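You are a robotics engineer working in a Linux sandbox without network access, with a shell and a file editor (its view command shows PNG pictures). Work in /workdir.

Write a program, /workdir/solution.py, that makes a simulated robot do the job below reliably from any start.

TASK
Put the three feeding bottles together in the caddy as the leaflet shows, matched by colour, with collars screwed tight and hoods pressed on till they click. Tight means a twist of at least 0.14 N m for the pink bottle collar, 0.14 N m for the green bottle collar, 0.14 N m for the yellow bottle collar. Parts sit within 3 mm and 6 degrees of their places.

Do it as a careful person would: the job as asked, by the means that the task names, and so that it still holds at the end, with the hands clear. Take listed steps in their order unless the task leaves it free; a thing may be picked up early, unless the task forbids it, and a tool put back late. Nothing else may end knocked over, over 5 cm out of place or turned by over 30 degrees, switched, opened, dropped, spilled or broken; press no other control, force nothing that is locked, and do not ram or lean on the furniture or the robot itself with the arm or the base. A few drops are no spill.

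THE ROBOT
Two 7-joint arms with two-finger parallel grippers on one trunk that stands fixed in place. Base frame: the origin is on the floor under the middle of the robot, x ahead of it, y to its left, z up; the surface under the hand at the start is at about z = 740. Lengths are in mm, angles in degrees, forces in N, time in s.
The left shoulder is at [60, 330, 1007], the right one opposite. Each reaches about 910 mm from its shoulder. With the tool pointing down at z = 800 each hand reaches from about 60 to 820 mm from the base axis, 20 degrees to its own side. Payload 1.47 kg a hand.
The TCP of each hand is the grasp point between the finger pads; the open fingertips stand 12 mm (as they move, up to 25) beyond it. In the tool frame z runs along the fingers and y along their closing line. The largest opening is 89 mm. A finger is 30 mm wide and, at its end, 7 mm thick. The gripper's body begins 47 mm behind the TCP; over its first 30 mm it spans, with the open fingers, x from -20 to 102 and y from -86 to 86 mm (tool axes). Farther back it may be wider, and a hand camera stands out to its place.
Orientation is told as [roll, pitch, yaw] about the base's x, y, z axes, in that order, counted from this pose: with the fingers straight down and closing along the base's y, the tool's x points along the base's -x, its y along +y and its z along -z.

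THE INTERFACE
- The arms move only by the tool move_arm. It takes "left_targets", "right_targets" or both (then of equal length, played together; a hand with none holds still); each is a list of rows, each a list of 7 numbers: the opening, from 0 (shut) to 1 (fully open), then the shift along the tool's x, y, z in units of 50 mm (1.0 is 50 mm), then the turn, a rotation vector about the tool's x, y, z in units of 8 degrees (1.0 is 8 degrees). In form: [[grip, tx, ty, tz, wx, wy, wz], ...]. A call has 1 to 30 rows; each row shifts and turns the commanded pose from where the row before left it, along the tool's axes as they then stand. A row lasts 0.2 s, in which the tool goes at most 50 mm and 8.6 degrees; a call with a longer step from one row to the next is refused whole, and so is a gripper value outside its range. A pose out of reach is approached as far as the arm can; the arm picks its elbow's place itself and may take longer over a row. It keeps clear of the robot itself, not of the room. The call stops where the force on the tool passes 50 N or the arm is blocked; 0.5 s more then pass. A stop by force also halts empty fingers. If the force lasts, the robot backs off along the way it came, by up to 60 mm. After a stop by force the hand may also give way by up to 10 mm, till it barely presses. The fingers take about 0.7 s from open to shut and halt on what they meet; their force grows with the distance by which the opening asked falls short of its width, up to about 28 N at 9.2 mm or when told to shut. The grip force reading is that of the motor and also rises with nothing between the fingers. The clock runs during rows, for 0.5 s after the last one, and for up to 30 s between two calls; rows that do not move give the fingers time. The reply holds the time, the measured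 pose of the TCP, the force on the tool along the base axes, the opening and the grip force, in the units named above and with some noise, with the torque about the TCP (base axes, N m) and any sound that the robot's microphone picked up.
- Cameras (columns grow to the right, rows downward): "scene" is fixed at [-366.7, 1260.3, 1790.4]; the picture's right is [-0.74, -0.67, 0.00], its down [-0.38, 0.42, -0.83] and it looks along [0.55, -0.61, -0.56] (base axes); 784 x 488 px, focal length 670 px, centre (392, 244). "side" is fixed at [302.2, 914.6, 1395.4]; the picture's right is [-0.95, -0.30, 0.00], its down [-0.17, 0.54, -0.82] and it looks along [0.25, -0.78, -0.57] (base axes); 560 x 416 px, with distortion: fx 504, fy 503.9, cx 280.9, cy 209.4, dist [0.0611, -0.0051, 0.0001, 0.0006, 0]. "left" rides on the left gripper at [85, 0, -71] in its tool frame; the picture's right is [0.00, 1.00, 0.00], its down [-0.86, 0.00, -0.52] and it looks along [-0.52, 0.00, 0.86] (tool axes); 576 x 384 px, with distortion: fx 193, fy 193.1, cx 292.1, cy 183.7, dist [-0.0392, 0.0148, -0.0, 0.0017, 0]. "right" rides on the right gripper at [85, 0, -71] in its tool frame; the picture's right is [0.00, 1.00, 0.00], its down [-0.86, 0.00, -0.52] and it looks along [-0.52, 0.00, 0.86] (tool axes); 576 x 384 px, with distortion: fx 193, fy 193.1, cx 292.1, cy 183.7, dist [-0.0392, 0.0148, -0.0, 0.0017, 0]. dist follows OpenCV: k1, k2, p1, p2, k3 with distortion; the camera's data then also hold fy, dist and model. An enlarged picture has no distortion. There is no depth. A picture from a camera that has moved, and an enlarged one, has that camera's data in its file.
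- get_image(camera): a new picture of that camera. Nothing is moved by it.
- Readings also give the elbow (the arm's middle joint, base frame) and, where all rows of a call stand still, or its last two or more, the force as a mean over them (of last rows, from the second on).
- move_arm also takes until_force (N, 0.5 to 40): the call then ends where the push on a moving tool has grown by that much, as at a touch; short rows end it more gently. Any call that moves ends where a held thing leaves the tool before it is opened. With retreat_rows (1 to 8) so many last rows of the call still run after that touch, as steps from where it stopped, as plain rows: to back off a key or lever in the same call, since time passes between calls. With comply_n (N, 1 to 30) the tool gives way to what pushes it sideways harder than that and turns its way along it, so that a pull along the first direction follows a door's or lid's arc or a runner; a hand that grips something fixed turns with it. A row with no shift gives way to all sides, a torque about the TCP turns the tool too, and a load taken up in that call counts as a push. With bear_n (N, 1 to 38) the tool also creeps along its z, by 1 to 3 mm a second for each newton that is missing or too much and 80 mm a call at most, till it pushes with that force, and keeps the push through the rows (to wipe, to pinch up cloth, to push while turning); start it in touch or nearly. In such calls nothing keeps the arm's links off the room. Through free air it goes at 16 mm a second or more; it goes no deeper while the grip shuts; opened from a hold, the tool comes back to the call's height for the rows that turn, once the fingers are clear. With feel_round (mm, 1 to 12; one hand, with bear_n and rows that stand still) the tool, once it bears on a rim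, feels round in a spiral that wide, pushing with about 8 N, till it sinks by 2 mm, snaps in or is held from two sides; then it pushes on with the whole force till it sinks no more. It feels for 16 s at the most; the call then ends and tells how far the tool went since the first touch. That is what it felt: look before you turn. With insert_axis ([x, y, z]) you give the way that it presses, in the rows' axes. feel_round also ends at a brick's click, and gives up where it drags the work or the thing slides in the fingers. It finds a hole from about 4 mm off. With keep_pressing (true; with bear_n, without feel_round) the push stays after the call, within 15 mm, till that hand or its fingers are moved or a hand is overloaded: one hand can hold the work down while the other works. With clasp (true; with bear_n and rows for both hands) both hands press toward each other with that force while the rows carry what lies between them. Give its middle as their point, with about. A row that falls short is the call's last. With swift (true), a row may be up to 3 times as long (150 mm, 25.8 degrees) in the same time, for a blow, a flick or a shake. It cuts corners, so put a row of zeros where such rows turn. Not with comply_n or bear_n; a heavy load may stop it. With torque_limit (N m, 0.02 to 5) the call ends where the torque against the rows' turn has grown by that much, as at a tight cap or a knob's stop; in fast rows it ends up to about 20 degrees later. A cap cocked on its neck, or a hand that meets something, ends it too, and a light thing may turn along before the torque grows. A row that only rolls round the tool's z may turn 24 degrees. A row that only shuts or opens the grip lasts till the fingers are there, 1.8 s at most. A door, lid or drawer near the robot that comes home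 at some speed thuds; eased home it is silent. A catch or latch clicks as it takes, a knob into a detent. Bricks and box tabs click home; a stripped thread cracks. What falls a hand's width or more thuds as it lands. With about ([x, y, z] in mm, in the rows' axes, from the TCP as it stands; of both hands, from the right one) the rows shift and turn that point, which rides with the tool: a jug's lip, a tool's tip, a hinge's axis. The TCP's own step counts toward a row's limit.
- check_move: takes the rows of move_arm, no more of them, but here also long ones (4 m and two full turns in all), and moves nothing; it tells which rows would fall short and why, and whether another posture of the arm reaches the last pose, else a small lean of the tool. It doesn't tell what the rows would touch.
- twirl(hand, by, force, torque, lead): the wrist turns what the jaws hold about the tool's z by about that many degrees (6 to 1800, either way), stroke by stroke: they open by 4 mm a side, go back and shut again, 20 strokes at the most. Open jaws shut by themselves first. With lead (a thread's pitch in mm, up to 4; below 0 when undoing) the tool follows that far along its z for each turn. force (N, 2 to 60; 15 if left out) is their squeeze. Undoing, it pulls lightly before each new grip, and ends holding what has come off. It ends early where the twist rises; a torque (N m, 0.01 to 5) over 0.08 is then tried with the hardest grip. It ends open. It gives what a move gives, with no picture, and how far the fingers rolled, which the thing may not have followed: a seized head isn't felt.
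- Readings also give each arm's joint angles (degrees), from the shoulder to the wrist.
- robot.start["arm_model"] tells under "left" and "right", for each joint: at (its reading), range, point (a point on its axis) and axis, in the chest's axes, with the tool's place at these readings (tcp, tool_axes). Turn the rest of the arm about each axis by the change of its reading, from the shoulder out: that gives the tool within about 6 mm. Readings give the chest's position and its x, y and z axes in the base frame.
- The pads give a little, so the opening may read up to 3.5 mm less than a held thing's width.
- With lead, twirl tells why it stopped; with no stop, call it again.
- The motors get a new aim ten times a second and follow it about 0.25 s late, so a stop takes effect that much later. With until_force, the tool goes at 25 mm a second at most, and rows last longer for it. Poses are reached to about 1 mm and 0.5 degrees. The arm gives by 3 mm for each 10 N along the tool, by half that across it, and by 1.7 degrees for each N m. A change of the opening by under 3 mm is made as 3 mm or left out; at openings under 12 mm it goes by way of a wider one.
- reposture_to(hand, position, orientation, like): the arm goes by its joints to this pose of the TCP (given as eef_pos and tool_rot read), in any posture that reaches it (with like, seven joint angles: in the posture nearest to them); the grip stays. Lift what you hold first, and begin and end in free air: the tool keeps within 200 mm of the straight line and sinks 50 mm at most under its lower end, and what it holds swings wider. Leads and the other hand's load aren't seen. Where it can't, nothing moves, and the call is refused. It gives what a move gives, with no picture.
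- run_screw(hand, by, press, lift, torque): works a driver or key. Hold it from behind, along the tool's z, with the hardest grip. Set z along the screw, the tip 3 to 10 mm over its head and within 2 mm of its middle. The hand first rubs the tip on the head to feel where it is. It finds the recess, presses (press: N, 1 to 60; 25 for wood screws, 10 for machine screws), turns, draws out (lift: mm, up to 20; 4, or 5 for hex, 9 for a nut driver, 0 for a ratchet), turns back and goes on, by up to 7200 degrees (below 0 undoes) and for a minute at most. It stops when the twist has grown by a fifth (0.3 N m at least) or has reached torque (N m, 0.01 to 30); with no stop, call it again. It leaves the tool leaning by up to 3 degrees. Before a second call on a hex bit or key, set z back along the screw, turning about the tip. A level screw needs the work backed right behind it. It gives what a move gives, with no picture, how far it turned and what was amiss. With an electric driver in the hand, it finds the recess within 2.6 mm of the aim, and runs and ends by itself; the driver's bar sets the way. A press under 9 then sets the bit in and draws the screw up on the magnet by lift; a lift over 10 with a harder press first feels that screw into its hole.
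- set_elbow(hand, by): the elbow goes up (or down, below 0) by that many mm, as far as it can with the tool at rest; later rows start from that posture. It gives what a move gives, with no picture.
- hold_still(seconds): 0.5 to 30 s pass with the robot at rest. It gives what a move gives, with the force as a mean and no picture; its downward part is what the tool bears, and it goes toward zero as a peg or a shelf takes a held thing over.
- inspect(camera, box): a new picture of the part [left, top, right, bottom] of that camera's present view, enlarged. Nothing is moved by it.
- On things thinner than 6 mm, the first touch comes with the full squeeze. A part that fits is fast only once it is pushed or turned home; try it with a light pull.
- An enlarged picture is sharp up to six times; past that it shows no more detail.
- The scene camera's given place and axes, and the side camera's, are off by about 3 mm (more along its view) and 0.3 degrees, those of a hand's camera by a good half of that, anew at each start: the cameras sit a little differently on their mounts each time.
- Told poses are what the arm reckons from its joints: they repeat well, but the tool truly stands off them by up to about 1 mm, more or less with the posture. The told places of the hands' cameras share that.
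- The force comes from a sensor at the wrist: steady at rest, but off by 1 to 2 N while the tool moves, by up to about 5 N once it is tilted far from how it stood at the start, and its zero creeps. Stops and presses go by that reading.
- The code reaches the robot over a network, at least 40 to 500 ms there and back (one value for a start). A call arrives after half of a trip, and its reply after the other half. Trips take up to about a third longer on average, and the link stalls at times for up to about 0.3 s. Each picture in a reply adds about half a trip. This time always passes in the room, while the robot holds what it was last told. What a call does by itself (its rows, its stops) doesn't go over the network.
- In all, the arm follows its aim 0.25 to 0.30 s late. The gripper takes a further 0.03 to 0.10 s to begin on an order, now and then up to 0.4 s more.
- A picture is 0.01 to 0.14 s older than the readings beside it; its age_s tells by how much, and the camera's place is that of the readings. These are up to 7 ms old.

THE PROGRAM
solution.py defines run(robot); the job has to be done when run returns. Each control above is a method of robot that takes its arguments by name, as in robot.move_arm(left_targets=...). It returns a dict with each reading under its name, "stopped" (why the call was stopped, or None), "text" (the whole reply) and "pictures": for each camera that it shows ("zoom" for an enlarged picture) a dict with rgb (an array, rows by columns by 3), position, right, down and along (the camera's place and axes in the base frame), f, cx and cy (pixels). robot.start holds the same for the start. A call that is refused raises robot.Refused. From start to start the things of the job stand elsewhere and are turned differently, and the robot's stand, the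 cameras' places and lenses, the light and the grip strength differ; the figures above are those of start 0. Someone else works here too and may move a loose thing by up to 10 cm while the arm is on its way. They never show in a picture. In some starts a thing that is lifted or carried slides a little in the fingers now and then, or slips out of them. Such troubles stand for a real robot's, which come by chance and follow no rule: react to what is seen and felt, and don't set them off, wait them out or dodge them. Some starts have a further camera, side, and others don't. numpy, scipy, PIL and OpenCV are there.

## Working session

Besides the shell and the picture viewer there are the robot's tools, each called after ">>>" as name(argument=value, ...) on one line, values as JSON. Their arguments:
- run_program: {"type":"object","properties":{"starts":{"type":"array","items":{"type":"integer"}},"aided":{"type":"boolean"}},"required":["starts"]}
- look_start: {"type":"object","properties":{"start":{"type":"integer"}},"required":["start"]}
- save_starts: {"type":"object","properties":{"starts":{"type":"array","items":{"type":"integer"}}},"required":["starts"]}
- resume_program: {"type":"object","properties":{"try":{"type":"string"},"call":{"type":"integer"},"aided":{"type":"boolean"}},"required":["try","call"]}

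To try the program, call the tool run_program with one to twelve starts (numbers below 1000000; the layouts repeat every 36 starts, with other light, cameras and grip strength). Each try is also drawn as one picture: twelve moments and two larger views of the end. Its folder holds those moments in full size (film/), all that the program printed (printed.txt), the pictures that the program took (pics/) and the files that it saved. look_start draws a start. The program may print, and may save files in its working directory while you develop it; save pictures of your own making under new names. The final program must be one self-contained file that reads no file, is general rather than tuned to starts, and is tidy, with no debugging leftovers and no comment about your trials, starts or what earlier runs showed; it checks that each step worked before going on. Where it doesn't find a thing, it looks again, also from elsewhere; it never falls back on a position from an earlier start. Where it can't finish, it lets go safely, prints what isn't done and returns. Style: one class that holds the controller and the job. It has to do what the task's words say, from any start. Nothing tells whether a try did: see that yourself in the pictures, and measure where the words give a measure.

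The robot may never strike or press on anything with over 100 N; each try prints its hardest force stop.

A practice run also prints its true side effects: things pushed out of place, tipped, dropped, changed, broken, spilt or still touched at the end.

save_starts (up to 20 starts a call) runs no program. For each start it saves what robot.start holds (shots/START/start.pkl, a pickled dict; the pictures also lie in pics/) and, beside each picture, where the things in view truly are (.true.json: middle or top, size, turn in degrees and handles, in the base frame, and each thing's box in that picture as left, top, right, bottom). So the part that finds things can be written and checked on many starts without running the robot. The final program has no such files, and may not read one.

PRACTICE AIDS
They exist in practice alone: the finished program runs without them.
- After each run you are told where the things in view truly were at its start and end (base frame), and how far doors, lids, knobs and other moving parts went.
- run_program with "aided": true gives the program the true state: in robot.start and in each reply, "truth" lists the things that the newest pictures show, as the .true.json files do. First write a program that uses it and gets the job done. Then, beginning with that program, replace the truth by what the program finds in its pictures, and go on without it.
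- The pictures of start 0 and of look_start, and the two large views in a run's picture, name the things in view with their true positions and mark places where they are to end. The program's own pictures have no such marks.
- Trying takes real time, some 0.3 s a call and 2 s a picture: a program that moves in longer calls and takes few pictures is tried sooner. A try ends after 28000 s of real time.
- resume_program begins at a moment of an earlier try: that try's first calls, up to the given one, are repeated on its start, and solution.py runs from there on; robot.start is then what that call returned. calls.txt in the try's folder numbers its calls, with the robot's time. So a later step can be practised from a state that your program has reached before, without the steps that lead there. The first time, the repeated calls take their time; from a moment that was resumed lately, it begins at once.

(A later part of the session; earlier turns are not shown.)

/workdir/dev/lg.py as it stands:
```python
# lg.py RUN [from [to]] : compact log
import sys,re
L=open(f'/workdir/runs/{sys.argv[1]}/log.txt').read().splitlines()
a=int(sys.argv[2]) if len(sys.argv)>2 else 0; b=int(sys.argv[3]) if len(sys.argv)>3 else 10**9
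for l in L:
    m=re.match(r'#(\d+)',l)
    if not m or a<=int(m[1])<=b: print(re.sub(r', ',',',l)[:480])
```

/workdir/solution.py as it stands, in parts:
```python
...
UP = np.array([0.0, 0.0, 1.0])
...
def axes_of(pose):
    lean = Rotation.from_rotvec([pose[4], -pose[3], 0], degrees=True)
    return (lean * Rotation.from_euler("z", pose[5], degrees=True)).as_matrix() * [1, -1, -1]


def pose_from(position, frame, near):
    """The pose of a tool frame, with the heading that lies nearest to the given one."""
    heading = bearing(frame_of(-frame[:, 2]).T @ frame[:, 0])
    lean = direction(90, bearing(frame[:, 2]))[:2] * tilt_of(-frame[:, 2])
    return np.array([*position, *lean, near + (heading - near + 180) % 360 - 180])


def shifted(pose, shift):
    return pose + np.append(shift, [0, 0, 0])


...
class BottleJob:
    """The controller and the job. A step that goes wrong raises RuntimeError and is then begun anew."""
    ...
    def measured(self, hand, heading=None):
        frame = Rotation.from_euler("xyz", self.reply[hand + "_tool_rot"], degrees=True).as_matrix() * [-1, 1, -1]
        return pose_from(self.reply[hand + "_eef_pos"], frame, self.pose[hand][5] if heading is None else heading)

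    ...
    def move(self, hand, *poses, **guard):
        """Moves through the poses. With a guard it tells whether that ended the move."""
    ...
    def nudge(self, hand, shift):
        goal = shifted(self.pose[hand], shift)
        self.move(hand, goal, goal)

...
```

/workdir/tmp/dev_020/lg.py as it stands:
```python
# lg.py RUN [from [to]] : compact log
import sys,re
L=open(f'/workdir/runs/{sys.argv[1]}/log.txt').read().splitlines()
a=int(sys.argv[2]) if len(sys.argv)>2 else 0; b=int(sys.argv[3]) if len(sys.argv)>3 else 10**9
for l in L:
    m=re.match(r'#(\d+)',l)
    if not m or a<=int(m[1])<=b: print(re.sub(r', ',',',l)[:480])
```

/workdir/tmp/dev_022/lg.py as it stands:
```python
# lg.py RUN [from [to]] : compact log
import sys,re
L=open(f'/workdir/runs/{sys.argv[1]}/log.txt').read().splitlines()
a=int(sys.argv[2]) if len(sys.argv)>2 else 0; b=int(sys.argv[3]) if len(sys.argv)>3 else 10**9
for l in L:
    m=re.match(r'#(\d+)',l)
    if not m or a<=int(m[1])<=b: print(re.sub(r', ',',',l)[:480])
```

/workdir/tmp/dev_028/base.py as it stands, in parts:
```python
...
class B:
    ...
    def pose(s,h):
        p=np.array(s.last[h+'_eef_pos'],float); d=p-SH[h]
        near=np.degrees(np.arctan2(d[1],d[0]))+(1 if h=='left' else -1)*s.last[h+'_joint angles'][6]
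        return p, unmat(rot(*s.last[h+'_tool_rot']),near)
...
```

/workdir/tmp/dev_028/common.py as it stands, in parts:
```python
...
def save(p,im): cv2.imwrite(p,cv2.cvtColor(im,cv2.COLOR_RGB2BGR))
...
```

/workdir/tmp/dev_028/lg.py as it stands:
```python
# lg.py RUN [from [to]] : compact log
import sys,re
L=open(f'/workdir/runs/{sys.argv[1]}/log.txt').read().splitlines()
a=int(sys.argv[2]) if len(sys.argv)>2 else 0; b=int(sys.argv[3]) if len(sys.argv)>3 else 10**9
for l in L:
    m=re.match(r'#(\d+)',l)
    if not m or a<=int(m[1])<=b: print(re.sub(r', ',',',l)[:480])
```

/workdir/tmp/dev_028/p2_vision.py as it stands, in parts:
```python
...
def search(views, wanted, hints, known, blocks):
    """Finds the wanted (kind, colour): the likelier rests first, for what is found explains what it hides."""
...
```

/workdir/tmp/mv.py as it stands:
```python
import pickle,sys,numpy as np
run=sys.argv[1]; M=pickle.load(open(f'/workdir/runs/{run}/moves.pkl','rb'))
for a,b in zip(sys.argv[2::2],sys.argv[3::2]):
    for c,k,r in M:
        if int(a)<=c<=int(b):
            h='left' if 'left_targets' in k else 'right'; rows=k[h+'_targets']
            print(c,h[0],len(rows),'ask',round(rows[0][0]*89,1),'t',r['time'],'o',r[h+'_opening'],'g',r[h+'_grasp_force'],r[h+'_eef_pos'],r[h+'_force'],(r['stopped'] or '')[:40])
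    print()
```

```bash
cd /workdir && python dev/lg.py 028_start188 330 700 | cut -c1-200 | grep -v "turn\|repost\|now\|rack\|leaf\|survey t" | head -70; python tmp/mv.py 028_start188 568 576 600 608
```

```text
#332 SURVEY t 625.50 10 of 10
#332       tube blue [916.0,-388.0,744.0] tilt 73 to 133 ([(0.43,0),(0.89,73),(0.81,128),(0.69,180)],0.91,69) ERR [2.8,-2.6,0.5] 73
#332   survey bottle yellow [684.3,8.1,746.0] d 2.35 0.72 10275 ERR [2.3,-0.9,0.5] 0
#333 PLAN tube blue -> yellow right -46 141.11 [915.8,-387.7,743.8] 73 [27.2,-12.3,-54.2] [39.2,-24.0,148.5] t 625.50
#335   rests tube 73 133 0.93 [(0.51,0,0),(0.93,73,133),(0.76,128,127),(0.62,180,45)] (array([ 0.34,-1.93, 0.55]),73)
#335   pick tube blue [913.5,-386.7,743.8] d 2.58 0.93 995 ERR [0.4,-1.9,0.5] 73
#339   pick tube blue [913.3,-386.4,743.8] d 0.39 0.92 1933 ERR [0.2,-1.5,0.5] 73
#340 width 17.90 27.80 [-0.2,0.2,-0.6]
#344   held tube d [3.6,-2.2,-0.9] tilt 6.45 0.79 0.83 934 o 17.90 ERR [-0.2,-0.7,-0.7] 1
#344   place bottle yellow [681.5,9.1,746.0] d 1.21 0.86 1272 ERR [-0.5,0.1,0.5] 0
#350   held tube d [0.0,0.0,0.6] tilt 0.15 0.61 0.62 930 o 17.90 ERR [-0.5,-0.7,-0.2] 1
#351 touch [0.2,0.3,-0.3] [0.6,-0.6,1.0]
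#354   place tube blue [683.0,9.3,817.0] d 1.55 0.95 820 ERR [1.0,-0.7,0.2] 0
#355 PLAN teat yellow -> pink right 0 0.00 [670.2,-200.2,740.0] 0 [0.0,0.0,12.0] [0.0,0.0,33.8] t 676.00
#357   pick teat yellow [669.5,-199.6,740.0] d 0.97 0.94 978 ERR [1.5,-1.6,0.0] 0
#361   pick teat yellow [669.2,-198.8,740.0] d 0.84 0.91 957 ERR [1.2,-0.8,0.0] 0
#363 width 23.00 7.00 [-0.9,1.3,-0.1]
#366   held teat d [0.0,0.0,2.1] tilt 0.58 0.82 0.84 840 o 23.00 ERR [0.7,-0.2,-0.2] 1
#366   place tube blue [498.3,-36.6,817.0] d 0.78 0.94 778 ERR [1.3,-1.6,0.2] 0
#369   held teat d [0.0,0.0,0.7] tilt 0.54 0.82 0.83 846 o 23.00 ERR [1.1,-0.2,0.8] 1
#370 touch [-0.2,0.2,7.8] [0.1,-0.6,0.2]
#373   place teat yellow [497.4,-37.2,869.5] d 1.05 0.94 946 ERR [0.4,-1.2,0.5] 0
#375 PLAN teat yellow -> green left 0 1.16 [467.1,-127.0,740.0] 0 [0.0,-0.0,-78.3] [0.0,-0.0,-33.0] t 707.80
#377   pick teat yellow [465.6,-126.6,740.0] d 1.60 0.95 998 ERR [-0.4,-0.6,0.0] 0
#381   pick teat yellow [466.2,-126.1,740.0] d 0.81 0.93 979 ERR [0.2,-0.1,0.0] 0
#383 width 23.70 5.90 [-0.1,0.7,-1.2]
#385 DROP teat [569.7,-29.1,939.8] 3 t 724.10
#386    >> ['heard: thud']
#386 PRINT Setback: dropped on purpose
#408 SURVEY t 759.50 8 of 8
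#408       teat yellow [563.0,-103.0,758.0] tilt 109 to 155 ([(0.7,0),(0.83,109)],0.83,109) ERR [-0.1,-0.1,0.7] 108
#409 PLAN teat yellow -> green right 15 16.28 [776.5,-382.5,740.0] 0 [11.4,9.8,40.8] [12.9,7.7,30.9] t 759.50
#411   pick teat yellow [776.2,-381.2,740.0] d 1.36 0.95 973 ERR [1.2,-0.2,0.0] 0
#415   pick teat yellow [774.9,-381.7,740.0] d 1.40 0.90 912 ERR [-0.1,-0.7,0.0] 0
#417 width 23.70 7.00 [-1.1,-1.2,-0.1]
#420   held teat d [0.0,0.0,1.4] tilt 0.19 0.78 0.85 786 o 23.70 ERR [1.3,-0.6,-0.6] 1
#420   place tube blue [589.4,-14.2,817.0] d 0.95 0.95 849 ERR [1.4,-1.2,0.2] 0
#426   held teat d [0.0,0.0,0.3] tilt 0.22 0.82 0.82 817 o 23.70 ERR [0.8,-1.2,-0.1] 1
#427 touch [0.5,-0.3,12.1] [0.3,-1.1,0.1]
#430 touch [2.4,-0.1,-0.7] [-0.3,-0.7,0.5]
#433   place teat yellow [591.3,-14.5,869.5] d 1.92 0.95 906 ERR [1.3,-0.5,0.5] 0
#434 PLAN teat yellow -> ([632.0,-116.0,758.0],109) rightROUGH -15 206.26 [562.9,-103.4,758.5] 109 [-3.9,14.5,-75.0] [-3.9,14.5,-75.0] t 809.40
#436   rests teat 109 155 0.92 [(0.76,0,0),(0.92,109,157)] (array([-0.01,-2.13, 0.66]),108)
#436   pick teat yellow [563.3,-104.7,758.5] d 2.05 0.92 1180 ERR [-0.1,-2.1,0.7] 108
#440   pick teat yellow [563.5,-104.8,758.5] d 0.22 0.91 2355 ERR [0.2,-2.2,0.7] 108
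#441 width 25.60 21.30 [0.3,-0.7,-0.7]
#465 SURVEY t 861.50 7 of 7
#465       teat yellow [563.0,-103.0,758.0] tilt 109 to 158 ([(0.7,0),(0.82,109)],0.83,110) ERR [0.6,-0.7,0.7] 108
#466 PLAN teat yellow -> ([632.0,-115.0,758.0],109) rightROUGH -22 282.68 [563.0,-103.0,758.5] 109 [-5.7,21.3,-75.0] [-5.7,21.3,-75.0] t 861.50
#468   rests teat 109 158 0.92 [(0.75,0,0),(0.92,109,158)] (array([ 0.82,-2.45, 0.66]),108)
#468   pick teat yellow [563.3,-104.7,758.5] d 1.75 0.92 1230 ERR [0.8,-2.4,0.7] 108
#472   pick teat yellow [563.3,-105.0,758.5] d 0.29 0.92 2414 ERR [0.8,-2.7,0.7] 108
#473 width 26.90 26.30 [-0.4,-0.4,0.7]
#498 SURVEY t 926.80 7 of 7
#498       teat yellow [564.0,-104.0,758.0] tilt 109 to 159 ([(0.69,0),(0.83,109)],0.83,108) ERR [0.2,-0.7,0.7] 108
#499 PLAN teat yellow -> ([633.0,-116.0,758.0],109) rightROUGH -15 356.03 [563.8,-103.6,758.5] 109 [-3.9,14.5,-75.0] [-3.9,14.5,-75.0] t 926.80
#501   rests teat 109 159 0.92 [(0.75,0,0),(0.92,109,160)] (array([ 0.19,-1.87, 0.66]),108)
#501   pick teat yellow [563.7,-104.5,758.5] d 1.11 0.92 1164 ERR [0.0,-1.9,0.7] 108
#505   pick teat yellow [563.8,-104.7,758.5] d 0.18 0.92 2329 ERR [0.1,-2.0,0.7] 108
#506 width 27.50 21.60 [-0.4,-0.2,-0.2]
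#532 SURVEY t 996.50 7 of 7
#532       teat yellow [562.0,-103.0,758.0] tilt 109 to 157 ([(0.7,0),(0.83,109)],0.83,109) ERR [-0.2,-0.6,0.7] 108
#533 PLAN teat yellow -> ([631.0,-115.0,758.0],109) rightROUGH -26 414.41 [562.1,-103.2,758.5] 109 [-6.7,25.1,-75.0] [-6.7,25.1,-75.0] t 996.50
#535   rests teat 109 157 0.93 [(0.74,0,0),(0.93,109,160)] (array([-0.17,-2.58, 0.66]),108)
#535   pick teat yellow [562.6,-104.3,758.5] d 2.08 0.93 1282 ERR [-0.2,-2.7,0.7] 108
#539   pick teat yellow [562.7,-104.4,758.5] d 0.20 0.93 2427 ERR [0.0,-2.8,0.7] 108
#540 width 25.00 20.00 [-0.2,-0.4,-0.1]
#565 SURVEY t 1059.80 7 of 7
#565       teat yellow [568.0,-102.0,758.0] tilt 109 to 162 ([(0.71,0),(0.83,109)],0.83,110) ERR [-0.6,-0.5,0.7] 108
#566 PLAN teat yellow -> ([637.0,-115.0,758.0],109) rightROUGH -22 479.66 [568.4,-102.4,758.5] 109 [-5.7,21.3,-75.0] [-5.7,21.3,-75.0] t 1059.80
570 r 10 ask 86.0 t 1081.9 o 86.1 g 0.0 [557.4, -104.0, 810.9] [0.8, -0.6, 0.1] 
571 r 5 ask 86.0 t 1084.1 o 86.1 g 0.1 [558.2, -104.9, 772.9] [0.8, -0.8, 0.2] 
573 r 2 ask 86.0 t 1085.5 o 86.1 g 0.1 [555.5, -103.4, 772.9] [0.5, -0.4, 0.0] 
574 r 1 ask 17.0 t 1086.8 o 26.9 g 0.1 [558.2, -104.3, 776.4] [1.8, -1.0, 4.1] stopped in row 1 (right hand): the force
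575 r 1 ask 70.0 t 1087.8 o 70.1 g 0.0 [556.1, -103.6, 774.5] [0.5, -0.8, 0.0] 
576 r 5 ask 70.0 t 1089.5 o 70.1 g 0.0 [555.2, -103.3, 964.4] [0.7, -0.7, 0.0] 

602 r 10 ask 86.0 t 1140.5 o 86.1 g 0.0 [552.5, -104.8, 811.6] [0.6, -1.0, 0.0] 
603 r 6 ask 86.0 t 1142.8 o 86.1 g 0.1 [551.7, -105.4, 770.6] [0.5, -0.7, 0.3] 
605 r 2 ask 86.0 t 1144.2 o 86.1 g 0.1 [553.1, -104.6, 772.0] [0.2, -0.7, 0.0] 
606 r 1 ask 17.0 t 1145.4 o 25.3 g 21.8 [556.0, -104.8, 778.0] [1.5, -2.1, 5.8] stopped in row 1 (right hand): the force
607 r 1 ask 70.0 t 1147.1 o 69.4 g 0.2 [556.2, -104.9, 778.4] [0.6, -0.7, -0.1] 
608 r 5 ask 70.0 t 1148.8 o 69.4 g 0.1 [553.3, -104.3, 959.4] [0.6, -1.1, -0.4] 
```

```bash
cd /workdir && python dev/looks.py 028_start193 453 456 462 466 2>/dev/null || python dev/looks.py 028_start193 452 456 462 466; cp tmp/m.png tmp/m1.png; python tmp/mv.py 028_start193 450 475; python tmp/mv.py 028_start188 437 445 469 476;  python dev/looks.py 028_start188 436 440 472 572
```

```text
450 l 11 ask 70.0 t 854.1 o 69.7 g 0.0 [290.3, -180.7, 795.2] [-0.9, -0.8, 0.1] 
451 l 4 ask 70.0 t 855.9 o 69.7 g 0.2 [290.6, -180.9, 764.8] [-1.2, -0.7, -0.3] 
453 l 1 ask 0.0 t 857.7 o 49.6 g 27.9 [290.6, -180.9, 765.1] [-1.6, -0.4, -0.2] 
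454 l 5 ask 0.0 t 859.5 o 49.3 g 26.9 [290.2, -180.1, 964.0] [-1.2, -0.5, -0.9] 
455 l 8 ask 0.0 t 861.8 o 49.3 g 25.9 [425.6, 55.1, 964.6] [-1.6, -0.6, -0.5] 
457 l 1 ask 0.0 t 862.8 o 49.3 g 26.2 [394.2, 79.4, 964.0] [-1.4, -0.7, -0.4] 
458 l 8 ask 0.0 t 865.8 o 49.3 g 26.8 [394.1, 79.3, 906.5] [-1.4, -0.5, -0.4] 
459 l 2 ask 0.0 t 866.8 o 49.3 g 25.9 [393.0, 79.8, 906.5] [-1.6, -0.5, -0.4] 
460 l 2 ask 0.0 t 867.9 o 49.3 g 26.3 [394.2, 79.5, 905.5] [-1.6, -0.6, -0.6] 
461 l 2 ask 0.0 t 868.9 o 49.3 g 26.6 [393.5, 80.6, 906.2] [-1.6, -0.6, -0.4] 
463 l 5 ask 0.0 t 870.8 o 49.3 g 26.7 [394.0, 80.3, 889.6] [-1.4, -0.7, -0.3] stopped in row 4 (left hand): the force 
464 l 1 ask 70.0 t 871.8 o 70.0 g 0.1 [394.0, 80.3, 889.6] [-1.4, -0.8, -0.4] 
465 l 2 ask 70.0 t 872.8 o 70.0 g 0.1 [393.3, 80.0, 963.5] [-1.4, -0.4, -0.7] 
467 l 2 ask 62.0 t 874.5 o 62.4 g 0.2 [394.0, 79.5, 963.5] [-1.5, -1.1, -0.6] 
469 l 3 ask 62.0 t 875.9 o 61.9 g 0.0 [390.8, 81.7, 923.0] [-1.6, -0.7, -0.2] 
470 l 3 ask 62.0 t 877.5 o 61.9 g 0.1 [390.7, 81.5, 899.3] [-1.6, -0.7, -0.6] 
471 l 23 ask 62.0 t 882.7 o 61.9 g 0.0 [391.3, 82.1, 898.4] [-1.6, -0.4, -0.6] 
472 l 1 ask 62.0 t 883.6 o 62.4 g 0.1 [390.3, 80.4, 898.4] [-1.7, -0.7, -0.2] 
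473 l 3 ask 62.0 t 884.8 o 62.4 g 0.0 [390.2, 80.2, 898.4] [-1.5, -0.5, -0.4] 
474 l 1 ask 0.0 t 886.3 o 47.9 g 27.7 [390.3, 80.2, 898.5] [-1.5, -0.4, -0.3] 
475 l 1 ask 70.0 t 887.4 o 70.0 g 0.2 [390.3, 80.2, 898.5] [-1.6, -0.7, -0.4] 

438 r 10 ask 86.0 t 819.6 o 86.1 g 0.1 [551.6, -99.3, 811.1] [0.2, -1.0, 0.1] 
439 r 5 ask 86.0 t 821.8 o 86.1 g 0.0 [551.2, -99.3, 773.0] [0.3, -0.6, 0.5] 
441 r 1 ask 17.0 t 823.4 o 25.6 g 21.3 [551.2, -100.6, 777.2] [-2.4, -4.1, 9.7] 
442 r 9 ask 17.0 t 824.6 o 25.0 g 19.1 [551.3, -101.1, 777.1] [0.2, -1.8, 2.0] stopped in row 2 (right hand): the force
443 r 1 ask 86.0 t 825.9 o 86.1 g 0.1 [552.0, -100.4, 776.8] [0.1, -1.0, 0.1] 
444 r 5 ask 86.0 t 828.4 o 86.1 g 0.0 [554.9, -98.8, 964.1] [0.5, -0.8, 0.1] 
445 r 17 ask 89.0 t 832.6 o 89.0 g 0.1 [378.1, -500.1, 1069.6] [0.4, -0.7, 0.4] 

470 r 10 ask 86.0 t 884.3 o 86.1 g 0.1 [552.1, -102.3, 811.7] [0.3, -0.5, 0.7] 
471 r 5 ask 86.0 t 886.6 o 86.1 g 0.0 [552.1, -102.3, 772.4] [0.4, -0.7, 0.4] 
473 r 1 ask 17.0 t 888.2 o 26.9 g 26.3 [552.5, -102.5, 774.8] [-0.1, -1.3, 4.4] 
474 r 9 ask 17.0 t 889.5 o 25.6 g 21.6 [555.9, -103.0, 774.9] [0.8, -1.1, 2.7] stopped in row 2 (right hand): the force
475 r 1 ask 86.0 t 891.0 o 85.8 g 0.1 [554.9, -103.2, 772.9] [0.4, -0.6, 0.0] 
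476 r 5 ask 86.0 t 893.4 o 85.8 g 0.0 [555.2, -103.0, 961.9] [0.2, -0.7, 0.2] 
```

View /workdir/tmp/m1.png

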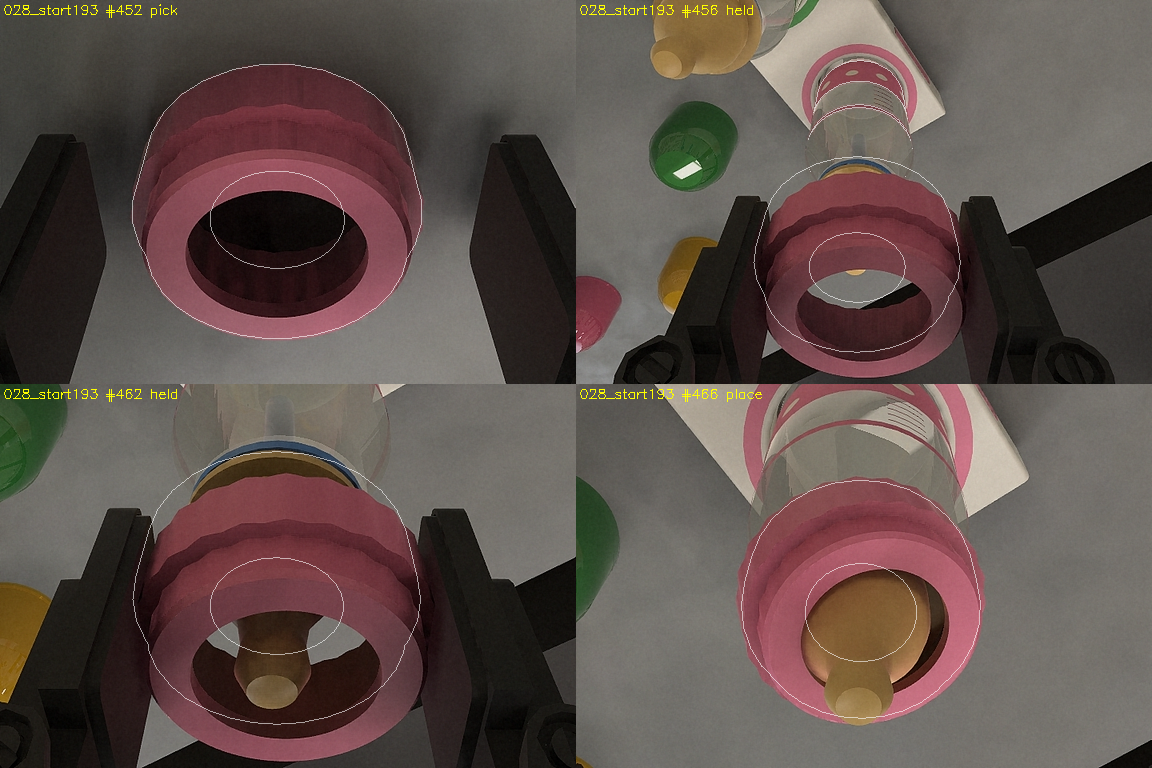

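View /workdir/tmp/m.png

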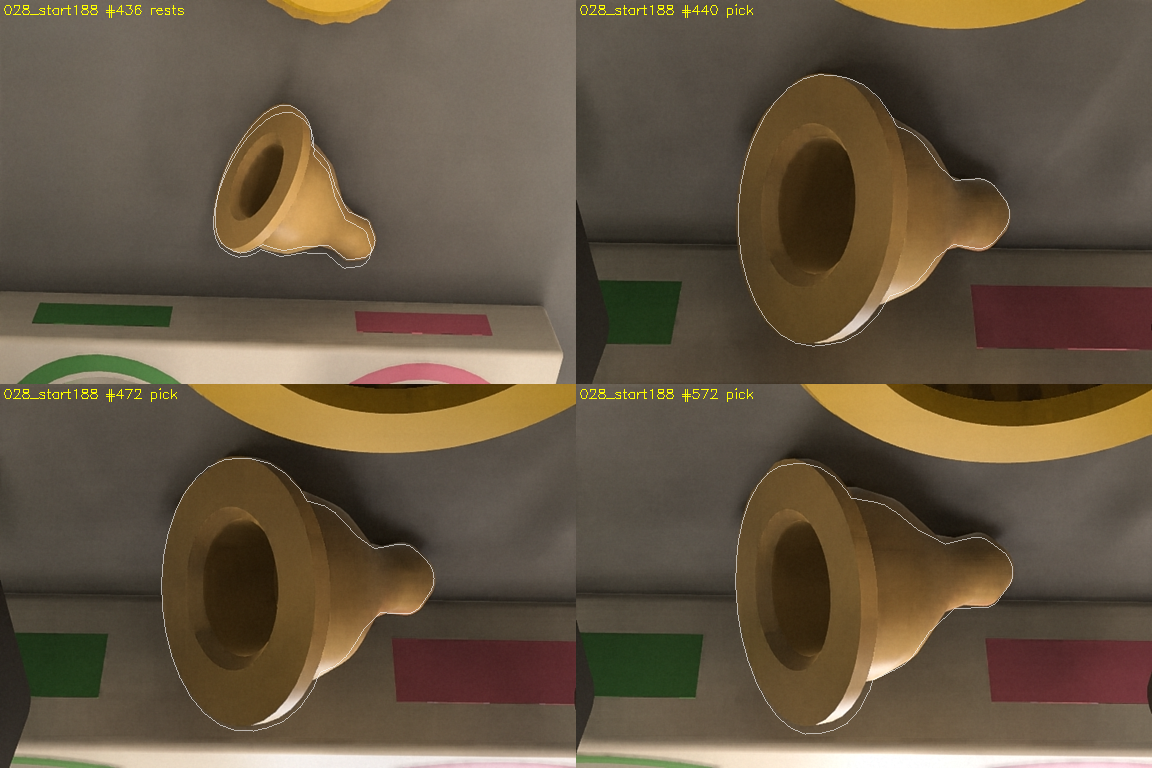

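```bash
cd /workdir && cat > tmp/heldstat.py <<'E'
import glob,re,numpy as np,collections
R=collections.defaultdict(list)
for f in sorted(glob.glob('runs/02[0-9]*/log.txt')+glob.glob('runs/01[6-9]*/log.txt')):
    for l in open(f):
        m=re.search(r'#(\d+)\s+held (\w+) d \[([^\]]*)\] tilt (\S+) (\S+) (\S+) (\S+) o (\S+)(?: ERR \[([^\]]*)\])?',l)
        if m:
            d=[float(x) for x in m[3].split(',')]
            if d[0]==0 and d[1]==0:
                R[m[2]].append((d[2],float(m[5]),float(m[6]),float(m[7]),m[9],f.split('/')[1],m[1]))
for k,v in R.items():
    dz=np.array([x[0] for x in v]); print(k,len(v),np.percentile(dz,[0,1,50,99,100]).round(1))
    for x in v:
        if x[0]>2.8: print('    ',x)
E
python tmp/heldstat.py | cut -c1-130 | head -70; cat dev/resume_tail.py; cat dev/build.py
```

```text
bottle 299 [-15.6  -9.4  -0.1   2.5   3.3]
     (3.3, 0.39, 0.74, 471.0, None, '025_start145', '58')
tube 245 [-7.2 -3.2 -0.5  1.8  4. ]
     (4.0, 0.78, 0.79, 903.0, None, '025_start166', '152')
teat 250 [-6.5 -3.   0.5  2.9  3.7]
     (3.7, 0.78, 0.85, 804.0, '0.8, 0.1, 0.3', '022_start24', '292')
     (2.9, 0.85, 0.87, 842.0, '0.3, -1.0, 0.2', '023_start14', '1214')
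     (3.0, 0.77, 0.83, 706.0, None, '027_start171', '234')
collar 230 [-1.2 -0.9  0.8  5.5 10. ]
     (3.2, 0.75, 0.82, 1403.0, '1.2, 1.8, -0.1', '020_start22', '376')
     (3.9, 0.69, 0.8, 1448.0, '1.5, -1.4, -3.7', '022_start31', '436')
     (5.6, 0.62, 0.85, 1448.0, '1.3, -1.1, -4.1', '022_start31', '441')
     (4.0, 0.74, 0.87, 1673.0, None, '024_start133', '300')
     (5.4, 0.57, 0.77, 1647.0, None, '024_start133', '306')
     (3.2, 0.71, 0.74, 1679.0, None, '024_start134', '296')
     (4.1, 0.7, 0.76, 1678.0, None, '025_start179', '255')
     (3.2, 0.64, 0.66, 1640.0, '0.3, 0.0, 0.8', '028_start185', '835')
     (3.5, 0.72, 0.74, 1678.0, '-0.3, -0.0, -0.4', '028_start192', '269')
     (7.6, 0.62, 0.79, 1633.0, '0.4, 0.3, -6.5', '028_start193', '456')
     (10.0, 0.5, 0.74, 1669.0, '0.3, -0.2, -6.9', '028_start193', '462')
hood 244 [-7.  -4.3  0.2  3.9  7.4]
     (3.1, 0.89, 0.92, 2085.0, None, '020_start27', '676')
     (3.9, 0.79, 0.81, 2447.0, '-14.0, 5.2, -15.1', '022_start31', '682')
     (3.8, 0.83, 0.97, 2439.0, None, '025_start144', '539')
     (6.0, 0.81, 0.96, 2486.0, None, '025_start166', '709')
     (7.4, 0.77, 0.95, 2455.0, None, '025_start166', '715')


# ======== development: begins with some steps done
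_follow = BottleJob.follow_caddy


def follow_caddy(self, views):
    first = not self.things
    _follow(self, views)
    for kind, slot in DONE if first else ():
        part = altered(self.seated(kind, slot), slot=slot)
        if kind == "tube":
            part.points, part.coloured = part.points[2:], part.coloured[2:]
        if kind == "collar":
            part.foot[2] -= 6
        self.things.append(part)
        self.done.add((kind, slot))


BottleJob.follow_caddy = follow_caddy
import sys,re
s=''.join(open(f'/workdir/dev/{p}.py').read() for p in ('p1_model','p2_vision','p3_job'))
if 'final' in sys.argv:
    s=''.join(l for l in s.splitlines(True) if not re.match(r'\s*note(_\w+)?\(',l))
else: s+=open('/workdir/dev/debug.py').read()
if 'sab' in sys.argv: s+=open('/workdir/dev/sabotage.py').read()
open('/workdir/solution.py','w').write(s); compile(s,'solution.py','exec'); print(len(s.splitlines()),'lines')
```

```bash
cd /workdir && cp solution.py tmp/solution_keep.py && python dev/build.py final && cat >> solution.py <<'E'


def run(robot):
    from PIL import Image
    job = BottleJob(robot)
    hand = "left"
    job.pose[hand] = job.measured(hand, -20)
    job.opening[hand] = 0
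    centre = np.array([619.5, 236.5, 0])
    start = job.pose[hand].copy()
    def turned(pose, angle):
        R = Rotation.from_euler("z", angle, degrees=True)
        return pose_from(centre + R.apply(pose[:3] - centre), R.as_matrix() @ axes_of(pose), pose[5] + angle)
    def say(tag):
        r = job.reply
        print(tag, r["left_eef_pos"], r["left_force"], r["left_moment"], r["stopped"], [l for l in r["text"].splitlines() if l.startswith("heard")])
    def lift_and_look(tag):
        here = job.pose[hand].copy()
        job.move(hand, shifted(here, UP * 25), until_force=8); say("lifted")
        Image.fromarray(robot.get_image(camera="left")["pictures"]["left"]["rgb"]).save(f"mine_{tag}.png")
        job.move(hand, here, until_force=8); say("back")
        job.pose[hand] = here
    job.nudge(hand, -UP * 8); say("pressed")
    job.move(hand, turned(job.pose[hand], 20), turned(job.pose[hand], 40)); say("turned")
    job.nudge(hand, UP * 8); say("eased")
    lift_and_look("a")
E
```

```text
1461 lines
```

>>> resume_program(try="028_start185", call=458)

```text
start 185: the program ran to its end; ended at 787 s after 6 calls; force stops 0; side effects: bot collar pink is still touched; picture: runs/029_start185/film.png
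truly, at the start (base frame, mm): bottle caddy middle [614.0, 142.0, 755.0], turned -92.0 degrees; pink feeding bottle middle [733.0, 463.0, 800.0], turned -83.0 degrees; vent tube middle [518.0, 253.0, 773.0], turned 52.0 degrees; teat middle [583.0, -53.0, 761.0], turned -123.0 degrees; green feeding bottle middle [727.0, 246.0, 800.0], turned 147.0 degrees; vent tube middle [700.0, 35.0, 780.0], turned -18.0 degrees; teat middle [547.0, -161.0, 761.0], turned 54.0 degrees; yellow feeding bottle middle [790.0, 369.0, 800.0], turned -93.0 degrees; vent tube middle [768.0, 118.0, 773.0], turned 116.0 degrees; teat middle [778.0, -215.0, 761.0], turned 2.0 degrees; pink bottle collar middle [489.0, -16.0, 750.0], turned 165.0 degrees; pink bottle hood middle [475.0, 474.0, 765.0], turned -93.0 degrees; green bottle collar middle [427.0, -276.0, 750.0], turned 127.0 degrees; green bottle hood middle [581.0, 379.0, 765.0], turned 51.0 degrees; yellow bottle collar middle [460.0, 101.0, 750.0], turned 41.0 degrees; yellow bottle hood middle [453.0, 350.0, 765.0], turned -147.0 degrees
truly, at the end (base frame, mm): bottle caddy middle [616.0, 141.0, 755.0], turned -92.0 degrees; pink feeding bottle middle [619.0, 236.0, 807.0], turned -96.0 degrees; vent tube middle [620.0, 237.0, 850.0], turned 45.0 degrees; teat middle [620.0, 237.0, 891.0], turned -35.0 degrees; green feeding bottle middle [616.0, 142.0, 806.0], turned 135.0 degrees; vent tube middle [610.0, 47.0, 850.0], turned 6.0 degrees; teat middle [611.0, 47.0, 890.0], turned 55.0 degrees; yellow feeding bottle middle [611.0, 47.0, 806.0], turned -149.0 degrees; vent tube middle [616.0, 143.0, 850.0], turned 115.0 degrees; teat middle [616.0, 142.0, 890.0], turned 95.0 degrees; pink bottle collar middle [620.0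, 237.0, 872.0], turned -128.0 degrees; pink bottle hood middle [475.0, 474.0, 765.0], turned -93.0 degrees; green bottle collar middle [427.0, -276.0, 750.0], turned 127.0 degrees; green bottle hood middle [581.0, 379.0, 765.0], turned 51.0 degrees; yellow bottle collar middle [611.0, 47.0, 865.0], turned 31.0 degrees; yellow bottle hood middle [453.0, 350.0, 765.0], turned -147.0 degrees
pressed [625.8, 234.5, 889.4] [-2.4, -0.2, 10.8] [0.08, 0.13, 0.01] None []
turned [625.1, 237.3, 889.0] [-2.5, -0.2, 10.7] [0.24, 0.14, -0.15] None []
eased [623.4, 238.7, 889.4] [0.2, -0.5, 0.5] [0.01, -0.03, 0.01] None []
lifted [623.5, 238.2, 914.3] [-0.1, -0.4, -0.7] [0.05, -0.01, 0.0] None []
back [623.9, 238.5, 889.3] [0.8, -0.6, 0.3] [0.07, 0.06, 0.02] None []
```

```bash
cd /workdir && cp tmp/solution_keep.py solution.py; ls runs/029_start185; grep -n "moving parts\|went" runs/029_start185/printed.txt | head
```

```text
calls.txt
film
film.png
mine_a.png
pics
printed.txt
solution.py
```

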